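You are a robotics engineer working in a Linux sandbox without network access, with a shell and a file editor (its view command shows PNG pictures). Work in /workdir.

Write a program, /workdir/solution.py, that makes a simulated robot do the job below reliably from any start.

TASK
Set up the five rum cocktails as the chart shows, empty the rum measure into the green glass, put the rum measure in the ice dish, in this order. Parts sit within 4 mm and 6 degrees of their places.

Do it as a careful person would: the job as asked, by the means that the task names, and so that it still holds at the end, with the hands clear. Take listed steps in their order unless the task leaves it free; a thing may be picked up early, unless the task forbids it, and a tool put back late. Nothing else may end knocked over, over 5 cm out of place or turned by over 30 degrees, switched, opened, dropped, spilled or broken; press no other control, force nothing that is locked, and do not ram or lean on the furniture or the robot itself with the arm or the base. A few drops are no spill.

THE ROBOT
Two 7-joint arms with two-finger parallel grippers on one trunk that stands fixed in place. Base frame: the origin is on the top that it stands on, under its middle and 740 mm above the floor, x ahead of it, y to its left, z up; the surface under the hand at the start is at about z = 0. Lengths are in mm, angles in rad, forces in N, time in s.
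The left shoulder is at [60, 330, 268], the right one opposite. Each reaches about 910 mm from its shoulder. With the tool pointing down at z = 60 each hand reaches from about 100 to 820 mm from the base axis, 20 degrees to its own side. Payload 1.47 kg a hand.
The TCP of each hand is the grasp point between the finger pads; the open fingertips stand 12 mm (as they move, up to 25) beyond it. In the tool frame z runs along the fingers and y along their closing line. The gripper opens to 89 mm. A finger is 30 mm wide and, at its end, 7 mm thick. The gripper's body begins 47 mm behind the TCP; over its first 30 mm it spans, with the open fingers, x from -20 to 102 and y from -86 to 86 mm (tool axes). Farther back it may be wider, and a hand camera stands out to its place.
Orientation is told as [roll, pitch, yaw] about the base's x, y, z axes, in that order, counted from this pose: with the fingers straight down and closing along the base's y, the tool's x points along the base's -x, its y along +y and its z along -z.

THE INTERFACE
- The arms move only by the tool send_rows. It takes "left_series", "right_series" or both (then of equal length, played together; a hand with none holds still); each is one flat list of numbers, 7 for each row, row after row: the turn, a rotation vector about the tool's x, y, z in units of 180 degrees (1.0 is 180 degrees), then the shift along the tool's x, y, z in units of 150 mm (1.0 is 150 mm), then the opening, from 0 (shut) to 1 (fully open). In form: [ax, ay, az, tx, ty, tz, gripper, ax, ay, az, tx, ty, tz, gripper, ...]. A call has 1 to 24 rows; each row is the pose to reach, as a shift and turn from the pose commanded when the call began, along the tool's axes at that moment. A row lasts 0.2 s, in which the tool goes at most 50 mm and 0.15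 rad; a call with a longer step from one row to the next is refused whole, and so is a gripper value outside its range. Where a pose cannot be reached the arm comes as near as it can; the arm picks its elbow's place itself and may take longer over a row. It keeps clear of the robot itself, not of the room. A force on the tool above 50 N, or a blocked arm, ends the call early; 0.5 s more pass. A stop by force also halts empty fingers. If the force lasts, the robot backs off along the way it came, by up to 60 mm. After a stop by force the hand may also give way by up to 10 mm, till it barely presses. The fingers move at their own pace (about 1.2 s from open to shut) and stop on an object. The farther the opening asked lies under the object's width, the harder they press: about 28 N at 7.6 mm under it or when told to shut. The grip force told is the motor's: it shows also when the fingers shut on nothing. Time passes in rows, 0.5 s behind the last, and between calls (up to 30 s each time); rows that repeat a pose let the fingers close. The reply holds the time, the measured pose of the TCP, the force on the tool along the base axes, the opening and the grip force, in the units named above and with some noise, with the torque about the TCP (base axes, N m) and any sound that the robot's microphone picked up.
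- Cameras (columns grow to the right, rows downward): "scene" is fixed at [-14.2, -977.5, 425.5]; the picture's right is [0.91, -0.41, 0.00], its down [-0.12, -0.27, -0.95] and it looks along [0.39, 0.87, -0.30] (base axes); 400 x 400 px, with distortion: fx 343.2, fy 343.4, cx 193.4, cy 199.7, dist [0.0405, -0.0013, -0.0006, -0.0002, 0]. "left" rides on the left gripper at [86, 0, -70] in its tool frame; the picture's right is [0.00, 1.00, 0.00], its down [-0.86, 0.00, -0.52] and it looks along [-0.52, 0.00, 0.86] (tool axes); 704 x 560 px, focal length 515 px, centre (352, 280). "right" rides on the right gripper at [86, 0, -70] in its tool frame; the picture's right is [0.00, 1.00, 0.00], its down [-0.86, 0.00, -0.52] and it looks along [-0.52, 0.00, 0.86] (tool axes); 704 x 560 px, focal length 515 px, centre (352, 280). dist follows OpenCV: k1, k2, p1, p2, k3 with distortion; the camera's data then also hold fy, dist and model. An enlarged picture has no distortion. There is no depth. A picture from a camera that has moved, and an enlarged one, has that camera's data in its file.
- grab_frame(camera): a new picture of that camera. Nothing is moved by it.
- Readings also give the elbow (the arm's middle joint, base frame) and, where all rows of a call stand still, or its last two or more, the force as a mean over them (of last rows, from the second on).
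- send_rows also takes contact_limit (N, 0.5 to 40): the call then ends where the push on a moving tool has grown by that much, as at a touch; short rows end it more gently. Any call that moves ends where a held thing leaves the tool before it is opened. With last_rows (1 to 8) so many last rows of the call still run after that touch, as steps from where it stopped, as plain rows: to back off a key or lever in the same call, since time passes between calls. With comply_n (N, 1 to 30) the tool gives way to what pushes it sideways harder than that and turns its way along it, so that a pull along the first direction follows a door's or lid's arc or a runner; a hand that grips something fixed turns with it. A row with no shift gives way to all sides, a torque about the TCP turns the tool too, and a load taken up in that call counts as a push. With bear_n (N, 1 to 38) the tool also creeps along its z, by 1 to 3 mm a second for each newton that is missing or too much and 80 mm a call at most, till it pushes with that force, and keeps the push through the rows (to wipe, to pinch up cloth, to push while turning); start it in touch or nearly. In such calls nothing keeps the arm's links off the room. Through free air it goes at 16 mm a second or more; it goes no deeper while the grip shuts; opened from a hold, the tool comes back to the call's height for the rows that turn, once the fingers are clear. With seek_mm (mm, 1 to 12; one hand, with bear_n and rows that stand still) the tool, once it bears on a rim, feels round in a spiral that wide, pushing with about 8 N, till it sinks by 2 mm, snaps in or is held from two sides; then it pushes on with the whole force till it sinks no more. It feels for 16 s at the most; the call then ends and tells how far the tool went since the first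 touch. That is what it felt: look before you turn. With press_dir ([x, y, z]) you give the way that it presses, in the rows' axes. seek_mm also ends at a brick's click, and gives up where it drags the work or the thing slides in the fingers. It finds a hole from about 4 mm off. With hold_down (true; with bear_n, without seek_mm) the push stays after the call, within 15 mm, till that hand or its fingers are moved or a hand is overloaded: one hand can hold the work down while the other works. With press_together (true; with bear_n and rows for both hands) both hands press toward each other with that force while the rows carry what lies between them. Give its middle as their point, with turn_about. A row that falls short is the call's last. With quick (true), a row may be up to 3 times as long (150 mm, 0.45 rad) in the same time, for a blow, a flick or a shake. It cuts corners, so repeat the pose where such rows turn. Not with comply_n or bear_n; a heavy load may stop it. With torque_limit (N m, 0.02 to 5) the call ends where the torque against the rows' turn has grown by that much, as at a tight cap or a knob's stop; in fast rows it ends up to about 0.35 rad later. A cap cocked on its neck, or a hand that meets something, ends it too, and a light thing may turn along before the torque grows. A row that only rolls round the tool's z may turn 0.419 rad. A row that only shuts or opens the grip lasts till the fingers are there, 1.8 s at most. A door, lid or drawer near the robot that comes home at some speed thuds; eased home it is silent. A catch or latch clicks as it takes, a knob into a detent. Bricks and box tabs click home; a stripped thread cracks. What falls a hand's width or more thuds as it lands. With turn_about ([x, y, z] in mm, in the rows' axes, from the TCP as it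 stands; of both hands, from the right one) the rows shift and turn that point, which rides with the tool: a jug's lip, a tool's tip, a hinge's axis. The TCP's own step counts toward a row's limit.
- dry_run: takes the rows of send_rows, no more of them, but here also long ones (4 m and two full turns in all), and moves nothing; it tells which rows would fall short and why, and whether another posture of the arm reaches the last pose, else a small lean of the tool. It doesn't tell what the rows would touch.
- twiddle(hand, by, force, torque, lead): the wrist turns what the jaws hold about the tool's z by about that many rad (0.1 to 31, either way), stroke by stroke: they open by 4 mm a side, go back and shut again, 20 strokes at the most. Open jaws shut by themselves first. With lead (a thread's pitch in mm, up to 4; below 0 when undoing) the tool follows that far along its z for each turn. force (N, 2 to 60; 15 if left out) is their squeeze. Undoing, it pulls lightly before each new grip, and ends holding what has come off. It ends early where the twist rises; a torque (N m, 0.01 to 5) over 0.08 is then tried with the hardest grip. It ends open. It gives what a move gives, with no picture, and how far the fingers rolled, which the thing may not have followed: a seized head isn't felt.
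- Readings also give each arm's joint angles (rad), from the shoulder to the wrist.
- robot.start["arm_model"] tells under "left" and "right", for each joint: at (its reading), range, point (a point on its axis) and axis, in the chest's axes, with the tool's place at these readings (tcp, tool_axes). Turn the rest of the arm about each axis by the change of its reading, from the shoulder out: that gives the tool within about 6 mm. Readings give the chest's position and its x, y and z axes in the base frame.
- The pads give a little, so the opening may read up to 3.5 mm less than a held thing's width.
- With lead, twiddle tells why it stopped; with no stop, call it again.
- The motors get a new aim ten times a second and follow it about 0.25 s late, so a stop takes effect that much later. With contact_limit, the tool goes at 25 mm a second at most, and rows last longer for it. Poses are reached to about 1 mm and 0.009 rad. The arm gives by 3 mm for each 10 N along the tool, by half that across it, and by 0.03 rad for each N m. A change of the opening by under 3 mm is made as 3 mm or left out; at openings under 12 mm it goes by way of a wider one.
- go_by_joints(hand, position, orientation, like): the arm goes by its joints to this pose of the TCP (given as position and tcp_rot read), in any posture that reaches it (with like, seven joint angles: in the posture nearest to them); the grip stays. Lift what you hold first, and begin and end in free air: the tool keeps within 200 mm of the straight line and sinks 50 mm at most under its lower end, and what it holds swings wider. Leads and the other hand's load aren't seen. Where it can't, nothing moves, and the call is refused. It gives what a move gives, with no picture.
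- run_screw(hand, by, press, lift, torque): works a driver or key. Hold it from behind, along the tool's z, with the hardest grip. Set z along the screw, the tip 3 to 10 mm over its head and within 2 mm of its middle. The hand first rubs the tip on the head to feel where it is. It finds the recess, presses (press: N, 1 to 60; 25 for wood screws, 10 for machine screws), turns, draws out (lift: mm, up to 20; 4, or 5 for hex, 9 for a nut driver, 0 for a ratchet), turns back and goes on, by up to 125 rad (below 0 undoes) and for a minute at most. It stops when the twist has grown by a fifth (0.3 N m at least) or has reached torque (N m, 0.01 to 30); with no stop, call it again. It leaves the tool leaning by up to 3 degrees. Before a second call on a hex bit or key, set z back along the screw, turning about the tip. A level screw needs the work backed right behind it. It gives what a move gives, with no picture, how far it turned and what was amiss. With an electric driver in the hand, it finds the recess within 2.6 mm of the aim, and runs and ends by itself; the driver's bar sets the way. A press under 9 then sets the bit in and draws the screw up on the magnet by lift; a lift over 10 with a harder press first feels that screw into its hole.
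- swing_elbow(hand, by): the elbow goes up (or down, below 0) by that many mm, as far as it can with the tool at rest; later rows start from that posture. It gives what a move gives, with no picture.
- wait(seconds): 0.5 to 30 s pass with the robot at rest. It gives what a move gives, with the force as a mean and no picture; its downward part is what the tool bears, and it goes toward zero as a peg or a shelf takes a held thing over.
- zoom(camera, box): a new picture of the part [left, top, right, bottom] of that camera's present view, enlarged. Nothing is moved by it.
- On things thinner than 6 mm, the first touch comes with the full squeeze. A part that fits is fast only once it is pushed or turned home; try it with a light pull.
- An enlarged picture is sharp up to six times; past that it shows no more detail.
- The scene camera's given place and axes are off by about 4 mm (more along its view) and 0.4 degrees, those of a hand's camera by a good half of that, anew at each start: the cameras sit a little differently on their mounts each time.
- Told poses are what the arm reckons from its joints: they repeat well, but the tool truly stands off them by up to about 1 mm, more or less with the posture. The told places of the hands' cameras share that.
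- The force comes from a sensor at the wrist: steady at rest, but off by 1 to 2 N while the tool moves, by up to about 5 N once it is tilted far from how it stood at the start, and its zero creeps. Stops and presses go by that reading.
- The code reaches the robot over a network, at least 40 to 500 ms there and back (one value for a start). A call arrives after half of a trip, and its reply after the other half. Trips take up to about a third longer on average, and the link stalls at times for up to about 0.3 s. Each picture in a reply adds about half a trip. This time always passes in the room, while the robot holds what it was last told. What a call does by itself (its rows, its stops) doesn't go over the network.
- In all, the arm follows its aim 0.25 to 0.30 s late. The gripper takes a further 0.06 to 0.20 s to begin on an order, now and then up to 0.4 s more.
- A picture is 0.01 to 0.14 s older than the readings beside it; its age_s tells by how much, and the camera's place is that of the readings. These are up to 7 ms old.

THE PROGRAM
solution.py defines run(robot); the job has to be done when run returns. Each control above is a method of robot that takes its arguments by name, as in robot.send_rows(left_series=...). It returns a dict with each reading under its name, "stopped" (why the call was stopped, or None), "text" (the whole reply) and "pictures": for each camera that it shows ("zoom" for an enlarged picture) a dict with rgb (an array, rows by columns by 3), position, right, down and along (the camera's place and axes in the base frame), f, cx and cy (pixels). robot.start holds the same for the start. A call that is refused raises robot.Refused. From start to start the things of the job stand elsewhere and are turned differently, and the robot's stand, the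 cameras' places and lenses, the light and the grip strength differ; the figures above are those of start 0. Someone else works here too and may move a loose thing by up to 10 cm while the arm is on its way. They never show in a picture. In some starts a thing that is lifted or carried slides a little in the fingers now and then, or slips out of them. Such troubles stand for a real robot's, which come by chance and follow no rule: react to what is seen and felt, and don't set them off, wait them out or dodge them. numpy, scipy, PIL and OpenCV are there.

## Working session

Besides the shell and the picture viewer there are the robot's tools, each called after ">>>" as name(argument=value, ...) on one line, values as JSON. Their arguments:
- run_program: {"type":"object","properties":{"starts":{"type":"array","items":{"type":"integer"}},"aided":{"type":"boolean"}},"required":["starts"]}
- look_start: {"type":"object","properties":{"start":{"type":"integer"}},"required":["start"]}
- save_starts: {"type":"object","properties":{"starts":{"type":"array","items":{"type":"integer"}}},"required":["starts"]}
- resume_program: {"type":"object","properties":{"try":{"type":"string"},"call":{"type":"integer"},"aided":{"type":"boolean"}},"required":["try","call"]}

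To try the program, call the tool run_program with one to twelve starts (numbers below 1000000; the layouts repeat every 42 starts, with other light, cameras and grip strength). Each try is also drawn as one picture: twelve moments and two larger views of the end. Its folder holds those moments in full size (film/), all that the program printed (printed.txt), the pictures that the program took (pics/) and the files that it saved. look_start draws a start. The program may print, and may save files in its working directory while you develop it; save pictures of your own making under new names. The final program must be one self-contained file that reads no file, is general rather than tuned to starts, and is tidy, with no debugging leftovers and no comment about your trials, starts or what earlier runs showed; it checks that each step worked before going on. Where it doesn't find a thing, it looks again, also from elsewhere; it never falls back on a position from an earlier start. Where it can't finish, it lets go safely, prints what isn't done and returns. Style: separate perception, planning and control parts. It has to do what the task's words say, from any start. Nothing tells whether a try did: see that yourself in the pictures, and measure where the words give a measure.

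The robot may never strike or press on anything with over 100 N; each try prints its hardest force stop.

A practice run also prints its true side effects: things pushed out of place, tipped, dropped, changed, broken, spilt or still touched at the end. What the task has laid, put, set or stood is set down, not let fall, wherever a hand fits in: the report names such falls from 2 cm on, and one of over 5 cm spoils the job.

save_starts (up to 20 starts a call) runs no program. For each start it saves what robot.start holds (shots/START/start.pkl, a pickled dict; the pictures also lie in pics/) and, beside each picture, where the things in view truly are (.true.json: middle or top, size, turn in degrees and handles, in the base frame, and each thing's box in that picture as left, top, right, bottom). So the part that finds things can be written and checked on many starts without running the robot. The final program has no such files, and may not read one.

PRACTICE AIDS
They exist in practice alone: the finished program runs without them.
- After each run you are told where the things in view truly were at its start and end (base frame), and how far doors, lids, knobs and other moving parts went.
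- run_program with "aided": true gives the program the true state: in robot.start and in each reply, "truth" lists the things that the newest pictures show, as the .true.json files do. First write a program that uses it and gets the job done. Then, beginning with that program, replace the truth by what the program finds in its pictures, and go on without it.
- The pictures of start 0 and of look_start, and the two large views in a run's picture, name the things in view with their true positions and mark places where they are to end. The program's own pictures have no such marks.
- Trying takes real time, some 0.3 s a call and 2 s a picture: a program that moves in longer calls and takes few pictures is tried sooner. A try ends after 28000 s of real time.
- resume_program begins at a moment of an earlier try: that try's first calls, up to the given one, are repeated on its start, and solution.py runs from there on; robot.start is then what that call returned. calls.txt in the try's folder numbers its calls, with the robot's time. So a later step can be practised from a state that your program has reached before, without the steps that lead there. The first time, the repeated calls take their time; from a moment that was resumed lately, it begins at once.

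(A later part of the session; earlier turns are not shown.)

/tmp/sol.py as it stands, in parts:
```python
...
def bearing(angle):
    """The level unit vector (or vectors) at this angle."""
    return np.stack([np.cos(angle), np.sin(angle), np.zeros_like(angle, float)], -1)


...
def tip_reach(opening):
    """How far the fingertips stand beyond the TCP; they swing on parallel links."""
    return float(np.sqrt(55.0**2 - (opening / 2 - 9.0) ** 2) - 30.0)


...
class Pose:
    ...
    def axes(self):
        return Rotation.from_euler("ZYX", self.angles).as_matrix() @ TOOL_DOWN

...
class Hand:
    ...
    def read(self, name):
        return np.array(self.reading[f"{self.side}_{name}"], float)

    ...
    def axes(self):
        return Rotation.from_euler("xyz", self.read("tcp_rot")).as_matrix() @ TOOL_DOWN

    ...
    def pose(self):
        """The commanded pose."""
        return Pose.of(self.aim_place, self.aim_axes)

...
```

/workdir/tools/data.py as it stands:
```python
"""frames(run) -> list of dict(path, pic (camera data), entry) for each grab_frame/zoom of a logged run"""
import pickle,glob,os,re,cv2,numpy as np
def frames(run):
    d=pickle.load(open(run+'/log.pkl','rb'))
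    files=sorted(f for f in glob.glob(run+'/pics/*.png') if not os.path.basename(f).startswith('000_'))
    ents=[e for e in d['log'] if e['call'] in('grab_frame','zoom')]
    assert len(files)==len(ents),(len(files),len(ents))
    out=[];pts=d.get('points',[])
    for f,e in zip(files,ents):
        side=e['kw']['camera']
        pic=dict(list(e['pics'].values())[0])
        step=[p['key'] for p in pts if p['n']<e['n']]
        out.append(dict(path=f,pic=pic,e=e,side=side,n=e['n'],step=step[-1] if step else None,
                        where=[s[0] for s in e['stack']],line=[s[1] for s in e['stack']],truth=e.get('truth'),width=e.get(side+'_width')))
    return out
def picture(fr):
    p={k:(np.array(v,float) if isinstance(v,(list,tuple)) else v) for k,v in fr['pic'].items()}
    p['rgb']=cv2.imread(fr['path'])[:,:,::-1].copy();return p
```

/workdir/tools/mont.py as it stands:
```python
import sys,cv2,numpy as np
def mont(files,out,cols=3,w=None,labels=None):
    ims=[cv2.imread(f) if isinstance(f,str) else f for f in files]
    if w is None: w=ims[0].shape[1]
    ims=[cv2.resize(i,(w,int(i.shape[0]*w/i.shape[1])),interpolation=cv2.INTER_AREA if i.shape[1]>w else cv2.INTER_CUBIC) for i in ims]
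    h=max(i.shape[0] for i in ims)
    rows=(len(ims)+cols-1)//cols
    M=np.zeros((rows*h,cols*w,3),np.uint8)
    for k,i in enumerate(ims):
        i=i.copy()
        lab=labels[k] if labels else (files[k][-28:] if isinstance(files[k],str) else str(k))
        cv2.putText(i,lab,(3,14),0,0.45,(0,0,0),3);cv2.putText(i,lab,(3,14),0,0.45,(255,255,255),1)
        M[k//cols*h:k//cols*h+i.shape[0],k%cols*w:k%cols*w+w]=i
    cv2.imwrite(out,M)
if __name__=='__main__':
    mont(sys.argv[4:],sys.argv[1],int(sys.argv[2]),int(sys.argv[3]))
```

View /workdir/tmp/a.jpg

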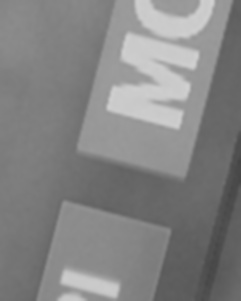

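```bash
cd /workdir && python3 - <<'EOF'
s=open('tools/data.py').read()
s=s.replace("        out.append(dict(","        r=([x for x in d['log'][:d['log'].index(e)] if 'left_position' in x] or [d['start']])[-1]\n        out.append(dict(r=r,").replace("width=e.get(side+'_width')","width=r.get(side+'_width')").replace("d['log'].index(e)","[x['n'] for x in d['log']].index(e['n'])")
open('tools/data.py','w').write(s)
EOF
python3 - <<'EOF'
import sys;sys.path.insert(0,'tools')
from data import *;from mont import mont
fs=[]
for s in (26,17,5,8):
    F=[f for f in frames(f'runs/024_start{s}') if f['step'] and f['step'][1][1:]==('pineapple',)]
    for f in F:
        t=[t for t in f['truth'] if 'pine' in t['name']]
        g=[t for t in f['truth'] if 'yellow' in t['name']]
        print(s,f['n'],f['where'][-3],f['r'][f['side']+'_position'],f['r'][f['side']+'_tcp_rot'],t and (t[0]['centre'],t[0]['yaw'],t[0]['foot_top_z']),g and g[0]['centre'])
    fs+=[F[k]['path'] for k in(1,-5,-3,-2)]
mont(fs,'tmp/a.jpg',4,470)
print(t)
EOF
```

```text
26 361 garnish [335.0, -250.3, 192.4] [-0.011, -0.002, 1.175] ([333.0, -250.0, 27.0], -113.0, [5.0, 49.0]) [326.0, 29.0, 54.0]
26 363 garnish [335.5, -250.7, 87.6] [-0.009, -0.002, 1.175] ([333.0, -250.0, 27.0], -113.0, [5.0, 49.0]) [326.0, 29.0, 54.0]
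26 366 garnish [400.2, -277.3, 108.5] [-0.009, -0.002, 1.175] ([333.0, -250.0, 27.0], -113.0, [5.0, 49.0]) [326.0, 29.0, 54.0]
26 369 garnish [270.6, -223.6, 107.8] [-0.011, -0.002, 1.175] ([333.0, -250.0, 27.0], -113.0, [5.0, 49.0]) [326.0, 29.0, 54.0]
26 377 garnish [331.9, -248.3, 192.0] [-0.009, -0.002, 1.175] ([332.0, -249.0, 159.0], -113.0, [137.0, 181.0]) [326.0, 29.0, 54.0]
26 380 g [340.0, 5.1, 190.4] [0.002, 0.007, 2.098] ([340.0, 4.0, 158.0], -60.0, [136.0, 180.0]) [326.0, 29.0, 54.0]
26 382 g [341.1, 5.3, 156.2] [0.002, 0.005, 2.096] ([341.0, 5.0, 123.0], -60.0, [101.0, 145.0]) [326.0, 29.0, 54.0]
26 387 g [340.0, 5.7, 149.4] [0.002, 0.005, 2.096] ([340.0, 5.0, 117.0], -60.0, [95.0, 139.0]) [325.0, 29.0, 54.0]
26 390 g [339.8, 5.7, 179.5] [0.002, 0.007, 2.096] ([388.0, -72.0, 18.0], -59.0, [-13.0, 49.0]) [326.0, 29.0, 54.0]
17 385 garnish [168.3, -207.8, 189.4] [0.0, -0.003, 1.767] ([168.0, -209.0, 27.0], -79.0, [5.0, 49.0]) [267.0, 18.0, 54.0]
17 387 garnish [168.2, -207.5, 85.4] [0.0, -0.003, 1.767] ([168.0, -209.0, 27.0], -79.0, [5.0, 49.0]) [267.0, 18.0, 54.0]
17 390 garnish [237.1, -193.7, 105.7] [0.002, -0.003, 1.767] ([168.0, -209.0, 27.0], -79.0, [5.0, 49.0]) [267.0, 18.0, 54.0]
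17 398 garnish [168.3, -209.5, 190.1] [0.0, -0.003, 1.763] ([168.0, -209.0, 157.0], -79.0, [135.0, 179.0]) [267.0, 18.0, 54.0]
17 401 g [280.6, -5.7, 190.3] [0.002, 0.002, 2.075] ([280.0, -6.0, 157.0], -61.0, [135.0, 179.0]) [267.0, 18.0, 54.0]
17 403 g [280.4, -5.0, 156.4] [0.002, 0.0, 2.073] ([280.0, -5.0, 123.0], -61.0, [101.0, 145.0]) [267.0, 18.0, 54.0]
17 407 g [280.5, -6.7, 149.8] [0.002, 0.0, 2.073] ([280.0, -7.0, 117.0], -61.0, [95.0, 139.0]) [267.0, 18.0, 54.0]
17 410 g [280.8, -7.3, 180.1] [0.002, 0.002, 2.073] ([332.0, -92.0, 18.0], -60.0, [-13.0, 49.0]) [267.0, 18.0, 54.0]
5 367 garnish [292.8, -633.8, 189.6] [-0.002, -0.002, 1.429] ([295.0, -632.0, 27.0], -98.0, [5.0, 49.0]) [288.0, -400.0, 54.0]
5 369 garnish [292.7, -633.6, 85.6] [-0.002, -0.002, 1.431] ([295.0, -632.0, 27.0], -98.0, [5.0, 49.0]) [288.0, -400.0, 54.0]
5 372 garnish [362.9, -642.9, 104.7] [0.002, -0.002, 1.43] ([295.0, -632.0, 27.0], -98.0, [5.0, 49.0]) [288.0, -400.0, 54.0]
5 375 garnish [223.5, -623.2, 105.4] [0.0, -0.002, 1.43] ([295.0, -632.0, 27.0], -98.0, [5.0, 49.0]) [288.0, -400.0, 54.0]
5 382 garnish [294.8, -632.1, 189.8] [0.0, -0.002, 1.43] ([295.0, -632.0, 157.0], -98.0, [135.0, 179.0]) [288.0, -400.0, 54.0]
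5 385 g [307.3, -420.3, 189.7] [0.005, -0.002, 2.405] ([307.0, -420.0, 157.0], -42.0, [135.0, 179.0]) [288.0, -400.0, 54.0]
5 387 g [308.0, -420.4, 155.2] [0.005, -0.002, 2.403] ([308.0, -420.0, 122.0], -42.0, [101.0, 144.0]) [288.0, -400.0, 54.0]
5 391 g [309.8, -418.8, 149.2] [0.005, -0.002, 2.403] ([310.0, -419.0, 117.0], -42.0, [95.0, 139.0]) [288.0, -400.0, 54.0]
5 394 g [309.4, -419.4, 180.1] [0.005, -0.002, 2.403] ([378.0, -474.0, 18.0], -38.0, [-13.0, 49.0]) [288.0, -400.0, 54.0]
8 411 garnish [258.4, -318.0, 190.1] [0.002, 0.002, 1.607] ([260.0, -317.0, 27.0], -88.0, [5.0, 49.0]) [204.0, -37.0, 54.0]
8 413 garnish [258.9, -318.8, 86.7] [0.002, 0.002, 1.607] ([260.0, -317.0, 27.0], -88.0, [5.0, 49.0]) [204.0, -37.0, 54.0]
8 416 garnish [329.0, -315.9, 106.4] [0.002, 0.002, 1.607] ([260.0, -317.0, 27.0], -88.0, [5.0, 49.0]) [204.0, -37.0, 54.0]
8 424 garnish [260.0, -317.4, 189.8] [0.002, 0.002, 1.607] ([260.0, -317.0, 157.0], -88.0, [135.0, 179.0]) [204.0, -37.0, 54.0]
8 427 g [214.1, -63.1, 190.1] [0.005, -0.002, 1.969] ([214.0, -63.0, 157.0], -67.0, [135.0, 179.0]) [204.0, -37.0, 54.0]
8 429 g [214.1, -63.7, 155.5] [0.005, -0.002, 1.967] ([214.0, -63.0, 122.0], -67.0, [101.0, 144.0]) [204.0, -37.0, 54.0]
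8 433 g [215.1, -62.9, 127.8] [0.005, -0.002, 1.967] ([215.0, -62.0, 95.0], -67.0, [73.0, 117.0]) [204.0, -37.0, 54.0]
8 436 g [215.2, -62.9, 158.1] [0.004, -0.002, 1.967] ([215.0, -62.0, 93.0], -67.0, [70.0, 116.0]) [204.0, -37.0, 54.0]
[{'name': 'pineapple wedge', 'centre': [215.0, -62.0, 93.0], 'size': [50.0, 7.0, 44.0], 'yaw': -67.0, 'tilt': 2, 'foot_top_z': [70.0, 116.0]}]
```

View /workdir/tmp/a.jpg

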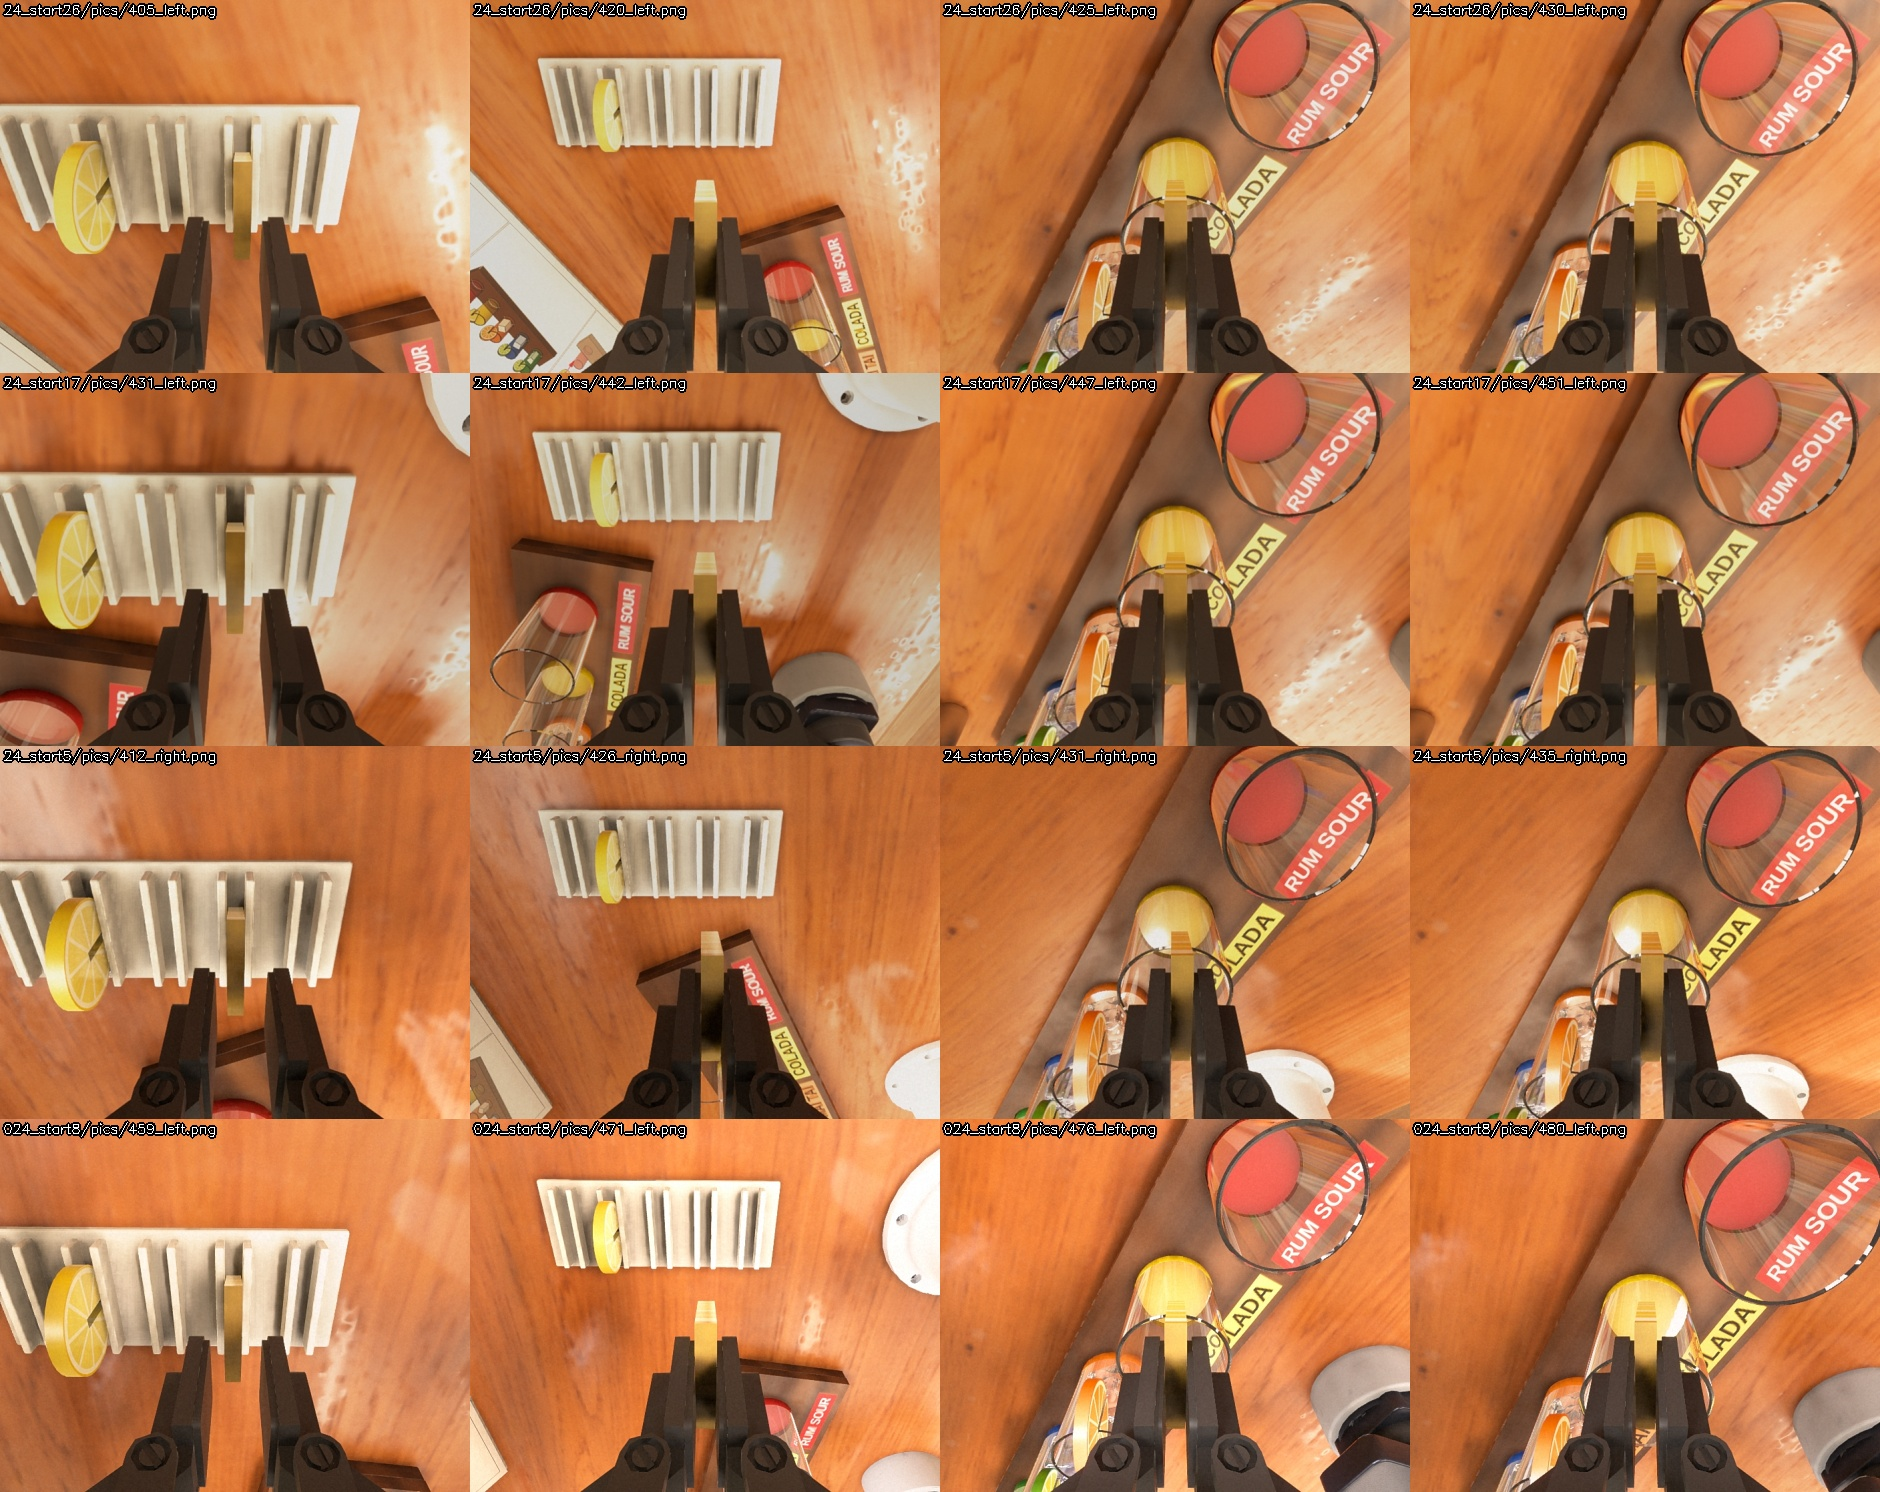

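```bash
cd /workdir && python3 - <<'EOF'
import sys;sys.path.insert(0,'tools')
from data import *;from mont import mont
fs=[]
for s in (26,17,5):
    F=[f for f in frames(f'runs/024_start{s}') if f['step'] and f['step'][0]=='add_rum']
    for f in F:
        t=[t for t in f['truth'] if 'rum' in t['name']]
        print(s,f['n'],f['r'][f['side']+'_position'],f['r'][f['side']+'_tcp_rot'],f['width'],t and {k:v for k,v in t[0].items() if k not in('name','size')})
    fs+=[F[k]['path'] for k in(1,2,4,5,6,7,8,9)]
mont(fs,'tmp/a.jpg',4,440)
print([t for t in F[5]['truth'] if 'green' in t['name']])
EOF
grep -h plan runs/024_start*/log.txt | awk '{print $3,$4}' | sort | uniq -c
```

```text
26 430 [321.6, 439.0, 187.7] [-0.009, 0.958, 1.827] 66.1 {'centre': [321.0, 439.0, 28.0], 'yaw': -150.0, 'tilt': 0, 'foot_top_z': [0.0, 56.0]}
26 432 [321.4, 438.5, 89.9] [-0.007, 0.958, 1.827] 66.1 {'centre': [321.0, 439.0, 28.0], 'yaw': -150.0, 'tilt': 0, 'foot_top_z': [0.0, 56.0]}
26 439 [320.1, 439.6, 187.1] [0.005, 0.958, 1.839] 41.3 {'centre': [320.0, 439.0, 176.0], 'yaw': -150.0, 'tilt': 0, 'foot_top_z': [148.0, 204.0]}
26 442 [314.0, 346.9, 201.9] [0.241, 0.611, 1.478] 41.3 {'centre': [313.0, 351.0, 191.0], 'yaw': -179.0, 'tilt': 22, 'foot_top_z': [155.0, 227.0]}
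26 444 [314.0, 346.7, 141.8] [0.241, 0.611, 1.48] 41.3 {'centre': [312.0, 350.0, 131.0], 'yaw': -179.0, 'tilt': 22, 'foot_top_z': [95.0, 167.0]}
26 449 [320.8, 322.8, 146.1] [0.766, -0.752, 1.428] 41.3 {'centre': [317.0, 334.0, 149.0], 'yaw': -159.0, 'tilt': 105, 'foot_top_z': [116.0, 181.0]}
26 452 [313.9, 346.4, 142.3] [0.236, 0.611, 1.482] 41.3 {'centre': [312.0, 350.0, 132.0], 'yaw': -179.0, 'tilt': 22, 'foot_top_z': [96.0, 167.0]}
26 458 [344.1, 602.2, 186.9] [0.003, 0.946, -0.784] 41.3 {'centre': [344.0, 602.0, 175.0], 'yaw': 60.0, 'tilt': 1, 'foot_top_z': [147.0, 204.0]}
26 460 [344.4, 601.7, 57.2] [-0.007, 0.941, -0.789] 41.3 {'centre': [344.0, 602.0, 46.0], 'yaw': 60.0, 'tilt': 1, 'foot_top_z': [17.0, 74.0]}
26 465 [343.3, 602.3, 93.6] [-0.007, 0.941, -0.789] 66.5 {'centre': [343.0, 603.0, 32.0], 'yaw': 60.0, 'tilt': 0, 'foot_top_z': [4.0, 60.0]}
17 453 [368.1, 315.5, 191.4] [0.002, 0.949, 1.26] 66.0 {'centre': [368.0, 315.0, 28.0], 'yaw': -123.0, 'tilt': 0, 'foot_top_z': [0.0, 56.0]}
17 455 [368.0, 315.8, 94.2] [0.005, 0.947, 1.262] 66.0 {'centre': [368.0, 315.0, 28.0], 'yaw': -123.0, 'tilt': 0, 'foot_top_z': [0.0, 56.0]}
17 462 [368.0, 314.2, 191.4] [0.003, 0.947, 1.26] 42.0 {'centre': [368.0, 314.0, 180.0], 'yaw': -123.0, 'tilt': 0, 'foot_top_z': [151.0, 208.0]}
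17 465 [258.9, 337.8, 205.4] [0.242, 0.602, 1.48] 42.0 {'centre': [257.0, 341.0, 194.0], 'yaw': -122.0, 'tilt': 22, 'foot_top_z': [157.0, 231.0]}
17 467 [258.8, 337.5, 145.5] [0.242, 0.602, 1.48] 42.0 {'centre': [257.0, 341.0, 134.0], 'yaw': -122.0, 'tilt': 22, 'foot_top_z': [97.0, 172.0]}
17 472 [266.4, 314.0, 149.3] [0.773, -0.76, 1.421] 42.0 {'centre': [263.0, 325.0, 152.0], 'yaw': -177.0, 'tilt': 105, 'foot_top_z': [116.0, 188.0]}
17 475 [259.1, 337.8, 145.5] [0.243, 0.6, 1.482] 42.0 {'centre': [257.0, 341.0, 134.0], 'yaw': -122.0, 'tilt': 22, 'foot_top_z': [97.0, 172.0]}
17 480 [238.4, 582.5, 191.3] [0.003, 0.951, -0.526] 42.0 {'centre': [238.0, 583.0, 179.0], 'yaw': 130.0, 'tilt': 2, 'foot_top_z': [150.0, 208.0]}
17 482 [238.5, 582.6, 63.5] [0.003, 0.951, -0.526] 42.0 {'centre': [238.0, 583.0, 52.0], 'yaw': 130.0, 'tilt': 2, 'foot_top_z': [23.0, 81.0]}
17 487 [238.4, 582.1, 95.0] [0.003, 0.951, -0.526] 66.0 {'centre': [239.0, 582.0, 32.0], 'yaw': 128.0, 'tilt': 0, 'foot_top_z': [4.0, 60.0]}
5 436 [394.4, 171.1, 191.1] [-0.009, 0.949, -2.278] 65.5 {'centre': [395.0, 172.0, 28.0], 'yaw': -70.0, 'tilt': 0, 'foot_top_z': [0.0, 56.0]}
5 438 [394.0, 170.5, 94.2] [-0.009, 0.949, -2.278] 65.5 {'centre': [395.0, 172.0, 28.0], 'yaw': -70.0, 'tilt': 0, 'foot_top_z': [0.0, 56.0]}
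5 445 [396.0, 171.0, 191.1] [-0.009, 0.948, -2.278] 42.0 {'centre': [395.0, 172.0, 179.0], 'yaw': -70.0, 'tilt': 0, 'foot_top_z': [151.0, 207.0]}
5 449 [164.5, -116.8, 205.7] [0.244, 0.606, 2.265] 42.0 {'centre': [160.0, -115.0, 195.0], 'yaw': -179.0, 'tilt': 22, 'foot_top_z': [158.0, 232.0]}
5 451 [164.2, -117.3, 145.8] [0.244, 0.606, 2.265] 42.0 {'centre': [160.0, -116.0, 135.0], 'yaw': -179.0, 'tilt': 22, 'foot_top_z': [98.0, 172.0]}
5 456 [186.5, -128.9, 149.4] [0.771, -0.765, 2.204] 42.0 {'centre': [176.0, -124.0, 152.0], 'yaw': -92.0, 'tilt': 105, 'foot_top_z': [117.0, 187.0]}
5 459 [164.1, -116.9, 145.9] [0.243, 0.602, 2.264] 42.0 {'centre': [160.0, -115.0, 135.0], 'yaw': -179.0, 'tilt': 22, 'foot_top_z': [98.0, 172.0]}
5 464 [177.3, 108.5, 191.9] [-0.005, 0.953, -0.265] 42.0 {'centre': [176.0, 109.0, 180.0], 'yaw': 45.0, 'tilt': 0, 'foot_top_z': [152.0, 208.0]}
5 466 [177.7, 108.8, 63.1] [-0.005, 0.953, -0.267] 42.0 {'centre': [177.0, 109.0, 52.0], 'yaw': 45.0, 'tilt': 0, 'foot_top_z': [23.0, 80.0]}
5 471 [178.6, 109.1, 94.1] [-0.004, 0.953, -0.266] 66.0 {'centre': [178.0, 110.0, 32.0], 'yaw': 44.0, 'tilt': 0, 'foot_top_z': [4.0, 60.0]}
[{'name': 'green glass', 'centre': [203.0, -136.0, 54.0], 'size': [58.0, 58.0, 82.0], 'yaw': 91.0, 'tilt': 0, 'foot_top_z': [13.0, 95.0]}]
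      3 left -0.25
      2 left -0.45
     25 left 0.0
      1 left 0.3
      2 left 0.95
      1 right -0.25
      2 right -0.3
      1 right -0.65
     16 right 0.0
      1 right 0.6
      1 right 0.85
      2 right 0.95
```

View /workdir/tmp/a.jpg

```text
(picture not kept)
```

```bash
cd /workdir
python3 - <<'EOF'
import sys;sys.path.insert(0,'tools')
from data import *;from mont import mont
fs=[]
for s in (26,5):
    F=[f for f in frames(f'runs/024_start{s}') if f['step'] and f['step'][0]=='survey']
    fs+=[F[k]['path'] for k in(1,2,3,5,6,7)]
mont(fs,'tmp/a.jpg',3,620)
EOF
```

```text
(no output)
```

View /workdir/tmp/a.jpg

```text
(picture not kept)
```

```bash
cd /workdir && python3 - <<'EOF'
import sys;sys.path.insert(0,'tools')
from data import *;from mont import mont
fs=[]
for r in ['024_start26','024_start5','024_start8','024_start17','020_start0','020_start2']:
    F=[f for f in frames(f'runs/{r}') if f['step'] and f['step'][0]=='add_ice' and f['step'][1][0]=='green']
    fs+=[F[k]['path'] for k in(0,1,2,-2,-1)]
mont(fs,'tmp/a.jpg',5,380)
im=np.array([cv2.imread(f) for f in sorted(glob.glob('shots/*/pics/*left.png'))[:1]])
im=cv2.imread('runs/024_start26/pics/013_left.png')
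cv2.imwrite('tmp/b.png',cv2.resize(np.clip(im[350:560,0:200].astype(float)*1.8,0,255).astype(np.uint8),None,fx=4,fy=4,interpolation=cv2.INTER_CUBIC))
EOF
```

```text
(no output)
```

View /workdir/tmp/a.jpg

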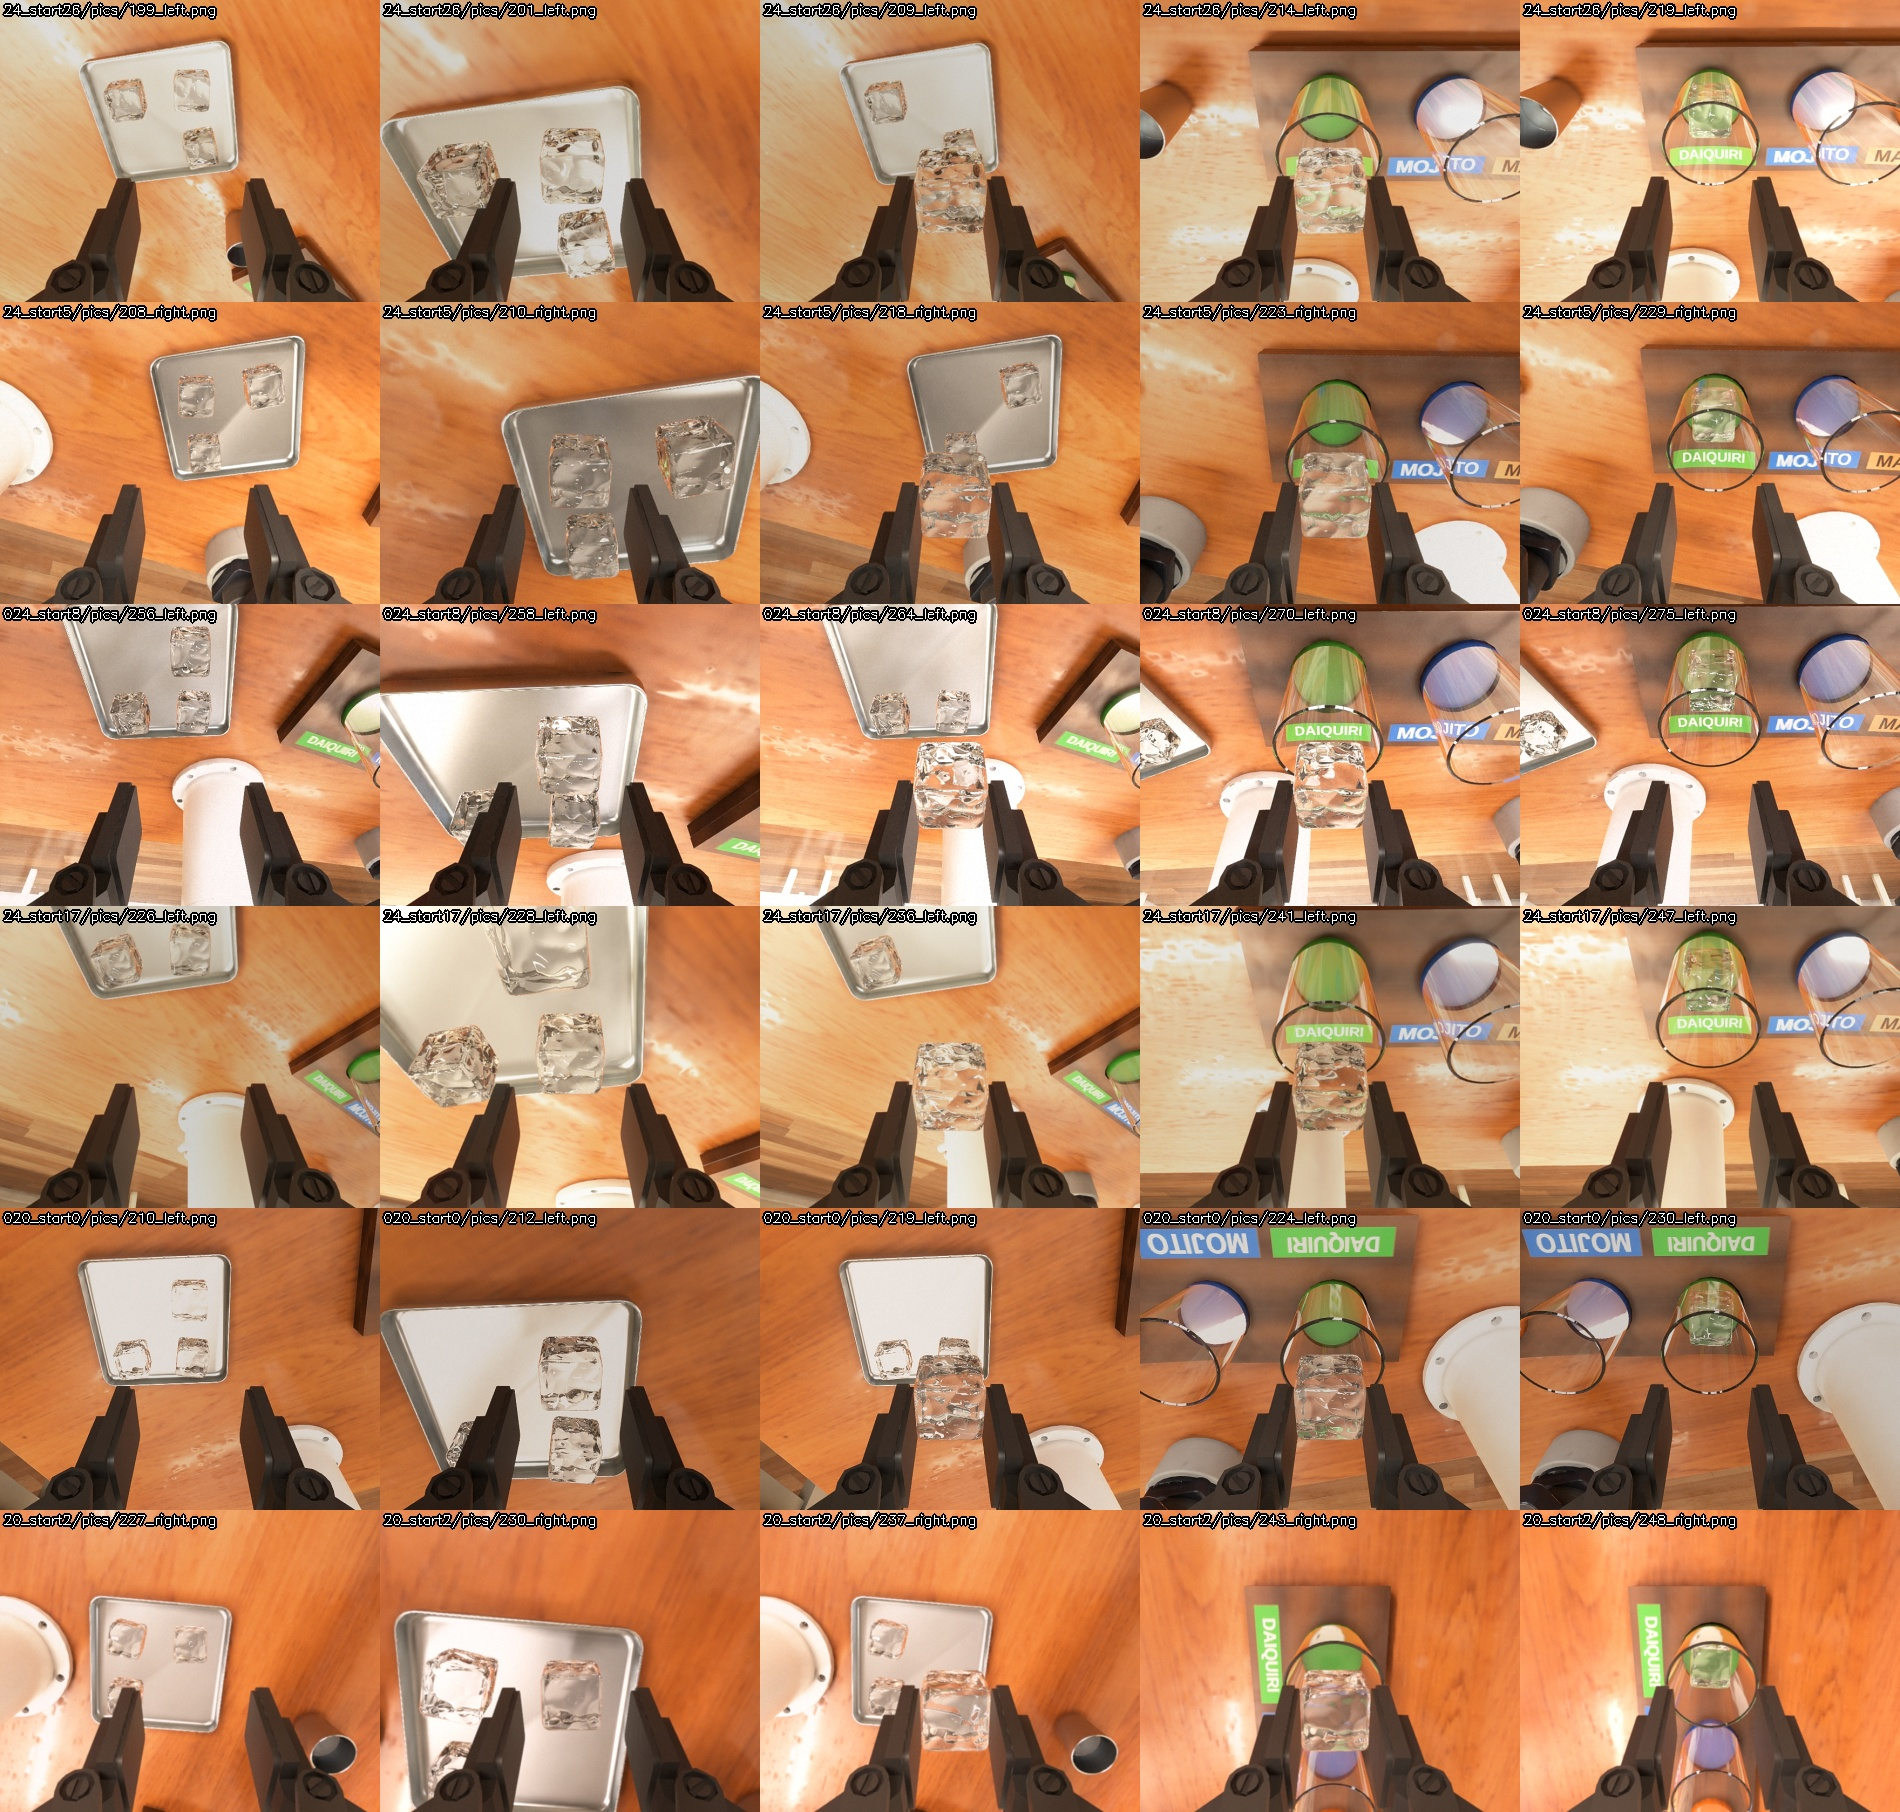

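View /workdir/tmp/b.png

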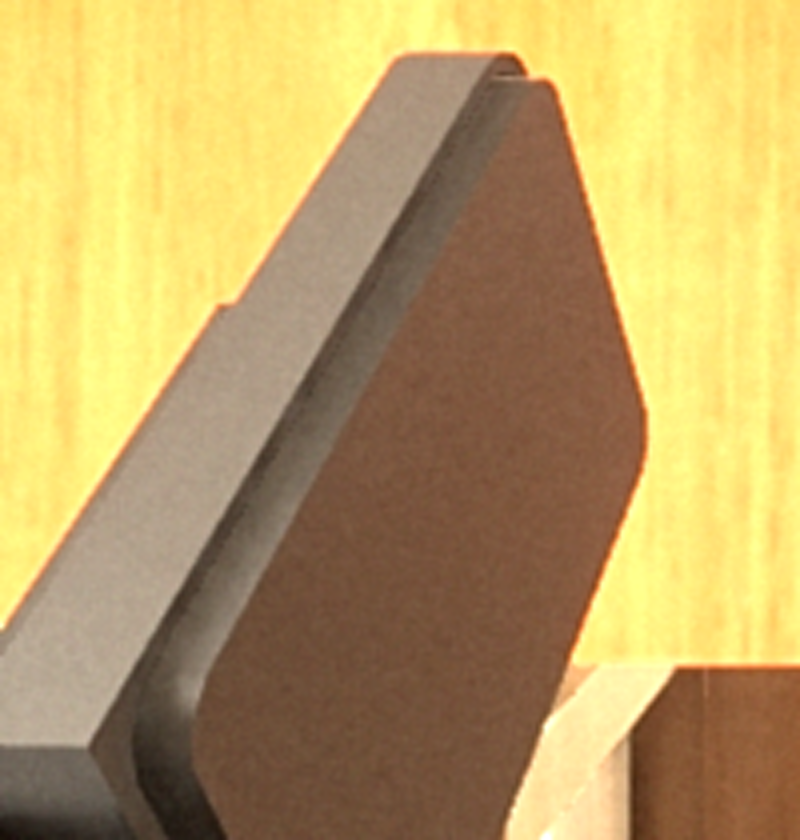

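```bash
cd /workdir && cat > src/2a_core.py <<'EOF'


# ======================================================================================
# Perception
# ======================================================================================


def ring(radius, z, x=0.0, y=0.0, corners=48):
    return radius * bearing(np.arange(corners) * 2 * np.pi / corners) + [x, y, z]


def plate(half, z, x=0.0, y=0.0, rounding=0.0):
    """The corners of a level rectangle."""
    round_ = ring(rounding, z, x, y, 32)
    angles = (np.arange(32) + 0.5) * np.pi / 16
    return round_ + np.sign(bearing(angles)) * [half[0] - rounding, half[1] - rounding, 0]


def box(xs, ys, zs):
    return np.array([(x, y, z) for x in xs for y in ys for z in zs], float)


@dataclass
class Mount:
    """How a hand's camera really sits: the motion, in the tool's axes, that corrects its told pose."""

    shift: np.ndarray = field(default_factory=lambda: np.zeros(3))
    turn: np.ndarray = field(default_factory=lambda: np.eye(3))


class View:
    """A picture of a hand's camera, and where it was taken from."""

    def __init__(self, picture, tcp, tool, opening, mount):
        self.tcp, self.tool = tcp, tool
        turn = tool @ mount.turn @ tool.T
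        self.eye = tcp + turn @ (picture["position"] - tcp) + tool @ mount.shift
        self.axes = np.array([picture[name] for name in ("right", "down", "along")]) @ turn.T
        self.focal, self.middle = picture["f"], np.array([picture["cx"], picture["cy"]]) - 0.5
        self.rgb = cv2.GaussianBlur(np.asarray(picture["rgb"], np.float32), (0, 0), 0.6)
        self.clear = np.pad(np.ones(np.subtract(self.rgb.shape[:2], 4), np.float32), 2)
        tip, half = tip_reach(opening), opening / 2
        for side in (-1, 1):
            for xs, thickness, zs in (((-15, 15), 7, (0, 30)), ((-15, 15), 13, (9, 50)),
                                      ((-12, 14), 60, (40, 60))):
                part = box(xs, (side * half, side * (half + thickness)), tip - np.array(zs))
                self.hide(tcp + part @ tool.T)

    def project(self, points):
        """The pixels of points; those behind the camera come to lie far outside the picture."""
        seen = (points - self.eye) @ self.axes.T
        pixels = self.middle + self.focal * seen[..., :2] / np.maximum(seen[..., 2:], 1.0)
        return np.clip(pixels, -1e4, 1e4)

    def hide(self, points, margin=4):
        """Leave out what a convex solid covers."""
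        hull = cv2.convexHull(self.project(points).round().astype(np.int32))
        cv2.fillConvexPoly(self.clear, hull, 0)
        cv2.polylines(self.clear, [hull], True, 0, 2 * margin)

    def sample(self, image, pixels):
        grid = pixels.reshape(len(pixels), -1, 2).astype(np.float32)
        values = cv2.remap(image, grid, None, cv2.INTER_LINEAR)
        return values.reshape(pixels.shape[:-1] + image.shape[2:])

    def pixel_size(self, point):
        return max(float((point - self.eye) @ self.axes[2]), 40.0) / self.focal

    def outline(self, solids, step=6.0):
        """Points along the silhouettes of convex solids, about `step` pixels apart.

        A solid is its corners and its shade: 1 if it is lighter than what surrounds it, -1 if
        darker, else 0. Returns the points, the silhouette's direction there, and the shades.
        """
        points, directions, shades = [], [], []
        for corners, shade in solids:
            pixels = self.project(corners)
            order = [0, 1]
            if len(corners) > 2:
                order = cv2.convexHull(pixels.astype(np.float32), returnPoints=False)[:, 0]
                order = [*order, order[0]]
            legs = np.linalg.norm(np.diff(pixels[order], axis=0), axis=1)
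            run = np.concatenate([[0], np.cumsum(legs + 1e-6)])
            count = int(np.clip(run[-1] / step, 4, 300))
            at = (np.arange(count) + 0.5) * run[-1] / count
            leg = np.searchsorted(run, at) - 1
            direction = np.diff(corners[order], axis=0)[leg]
            share = (at - run[leg]) / np.diff(run)[leg]
            points.append(corners[order][leg] + share[:, None] * direction)
            directions.append(direction / (np.linalg.norm(direction, axis=1, keepdims=True) + 1e-9))
            shades.append(np.full(count, shade))
        return np.vstack(points), np.vstack(directions), np.concatenate(shades)

    def edges_near(self, pixels, inward, shades, reach):
        """For each pixel, the offset of the clearest edge within reach, and how clear it is (0..1)."""
        offsets = np.arange(-reach - 1.5, reach + 1.75, 0.5)
        across = pixels[:, None] + offsets[:, None] * inward[:, None]
        along = (inward @ [[0, 1], [-1, 0]])[:, None]
        lines = [self.sample(self.rgb, across + shift * along) for shift in (-1.5, 0, 1.5)]
        profile = np.mean(lines, 0)
        change = profile[:, 4:] - profile[:, :-4]
        strength = np.linalg.norm(change, axis=2)
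        strength *= change.sum(2) * shades[:, None] >= 0
        before, here, after = strength[:, :-2], strength[:, 1:-1], strength[:, 2:]
        aslant = np.linalg.norm(lines[2] - lines[0], axis=2)[:, 3:-3]
        clearness = here**2 / (here**2 + 14.0**2 + aslant**2) * (here >= before) * (here > after)
        offsets = offsets[3:-3] + 0.25 * (after - before) / np.maximum(2 * here - before - after, 1e-6)
        best = np.argmax(clearness * np.sqrt(here) * np.exp(-0.5 * (offsets / reach) ** 2), 1)
        rows = np.arange(len(best))
        return np.clip(offsets[rows, best], -reach, reach), clearness[rows, best]


@dataclass
class Fit:
    """Where a model lies in a view, and how well the picture bears it out."""

    origin: np.ndarray
    axes: np.ndarray
    support: float = 0.0  # the share of the visible outline that lies on an edge
    visible: float = 0.0  # the share of the outline that is in sight


def align(view, solids, origin, axes, leeway, reaches=(5, 3, 2, 1.5)):
    """Move a model onto the picture's edges. `leeway` tells how far it may be off at the
    outset, along and about its own axes; `reaches` are the search widths in pixels."""
    leeway = np.array([*leeway, 0.4])  # the last unknown: blur makes dark things look thinner
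    state, fit = np.zeros(7), Fit(origin, axes)
    for reach in reaches:
        placed = [(fit.origin + corners @ fit.axes.T, shade) for corners, shade in solids]
        points, directions, shades = view.outline(placed)
        seen = view.sample(view.clear, view.project(points)) > 0.99
        if seen.sum() < 8:
            return Fit(origin, axes)
        points, directions, shades = points[seen], directions[seen], shades[seen]
        pixels = view.project(points)
        inward = (view.project(points + 0.1 * directions) - pixels) @ [[0, 1], [-1, 0]]
        inward /= np.linalg.norm(inward, axis=1, keepdims=True) + 1e-9
        offsets, clearness = view.edges_near(pixels, inward, shades, reach)
        motions = [*axes.T, *(np.cross(axis, points - fit.origin) for axis in axes.T)]
        slopes = [((view.project(points + 1e-3 * motion) - pixels) * inward).sum(1) * 1e3
                  for motion in motions]
        slopes = np.stack([*slopes, shades], 1) * leeway
        wanted = offsets + slopes[:, :6] @ state[:6]
        for width in np.geomspace(reach, max(reach / 3, 0.7), 5):
            misfit = wanted - slopes @ state
            weights = clearness / (1 + (misfit / width) ** 2) ** 2
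            state = np.linalg.solve(slopes.T * weights @ slopes + 2 * np.eye(7),
                                    slopes.T @ (weights * wanted))
        motion = (state * leeway)[:6]
        support = np.mean(clearness * np.exp(-0.5 * ((wanted - slopes @ state) / 0.8) ** 2))
        fit = Fit(origin + axes @ motion[:3], axes @ Rotation.from_rotvec(motion[3:]).as_matrix(),
                  float(support), float(seen.mean()))
    return fit
EOF
cat > tools/pz.py <<'EOF'
"""perception test helpers"""
import sys,types,glob,pickle,json,cv2,numpy as np
sys.path.insert(0,'/workdir/tools')
from data import frames,picture
from mont import mont
np.set_printoptions(precision=2,suppress=True,linewidth=170)
def load(*parts):
    S=types.ModuleType('S');sys.modules['S']=S
    src=''.join(open(f'/workdir/src/{p}.py').read() for p in parts)
    open('/tmp/S.py','w').write(src)
    exec(compile(src,'/tmp/S.py','exec'),S.__dict__);return S
def tool_of(S,r,side):
    return np.array(r[side+'_position'],float),S.Rotation.from_euler('xyz',r[side+'_tcp_rot']).as_matrix()@S.TOOL_DOWN
def view_of(S,fr,mount=None):
    return S.View(picture(fr),*tool_of(S,fr['r'],fr['side']),fr['width'],mount or S.Mount())
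def start_view(S,n,side,mount=None):
    d=pickle.load(open(f'/workdir/shots/{n}/start.pkl','rb'))
    p={k:(np.array(v) if isinstance(v,(list,tuple)) else v) for k,v in d['pictures'][side].items()}
    return S.View(p,*tool_of(S,d,side),d[side+'_width'],mount or S.Mount())
def draw(view,solids=(),origin=None,axes=None,im=None,col=(0,255,0),k=1):
    if im is None:
        im=cv2.resize((view.rgb*(0.6+0.4*view.clear[...,None])).astype(np.uint8)[:,:,::-1],None,fx=k,fy=k,interpolation=cv2.INTER_CUBIC)
    if solids:
        P=view.outline([(origin+c@axes.T,s) for c,s in solids])[0]
        for u in (view.project(P)+0.5)*k-0.5: cv2.circle(im,(int(u[0]*8),int(u[1]*8)),8,col,-1,cv2.LINE_AA,3)
    return im
EOF
python3 - <<'EOF'
import sys;sys.path.insert(0,'tools')
from pz import *
S=load('1_facts','2a_core')
F=frames('runs/024_start26')
f=[f for f in F if f['path'].endswith('013_left.png')][0]
v=view_of(S,f)
print(v.tool.T@(v.eye-v.tcp),v.axes@v.tool,f['width'])
def back(px,axis,val):
    u=np.array(px)/4+[0,350]-0.5
    d=v.tool.T@(v.axes.T@[*(u-v.middle)/v.focal,1]);e=v.tool.T@(v.eye-v.tcp)
    return e+d*(val-e[axis])/d[axis]
for px in[(395,62),(240,300),(215,312),(10,620),(410,53),(505,53),(490,62),(95,745)]: print('x15',px,back(px,0,15))
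for px in[(558,100),(643,400),(640,480),(520,780),(525,90),(205,700)]: print('pad',px,back(px,1,-44.45))
# told mounts
M=[]
for n in sorted(int(p.split('/')[1]) for p in glob.glob('shots/*')):
    for s in('left','right'):
        w=start_view(S,n,s);M.append([*w.tool.T@(w.eye-w.tcp),*(w.axes@w.tool)[[2,2,0],[0,1,0]]*1000])
M=np.array(M);print(M.mean(0),M.std(0),len(M))
ims=[draw(view_of(S,F[k])) for k in (3,9,10,11,45,len(F)-3)]
mont(ims,'tmp/a.jpg',3,500)
EOF
```

```text
[ 86.24   0.8  -70.31] [[ 0.    1.    0.  ]
 [-0.86  0.   -0.52]
 [-0.52 -0.    0.86]] 88.9
x15 (395, 62) [ 15.   -52.4   12.98]
x15 (240, 300) [ 15.   -52.5   -3.52]
x15 (215, 312) [ 15.   -53.28  -4.24]
x15 (10, 620) [ 15.   -53.44 -19.92]
x15 (410, 53) [ 15.   -51.91  13.7 ]
x15 (505, 53) [ 15.   -46.9   13.71]
x15 (490, 62) [ 15.   -47.42  12.99]
x15 (95, 745) [ 15.   -47.33 -25.05]
pad (558, 100) [ 12.31 -44.45  13.08]
pad (643, 400) [-11.13 -44.45  13.24]
pad (640, 480) [-14.8  -44.45  10.5 ]
pad (520, 780) [-14.3  -44.45  -8.28]
pad (525, 90) [ 15.51 -44.45  10.23]
pad (205, 700) [ 14.6  -44.45 -23.  ]
[  85.79    0.1   -70.6  -517.28   -0.14   -0.23] [0.44 0.43 0.17 0.85 1.   1.06] 94
```

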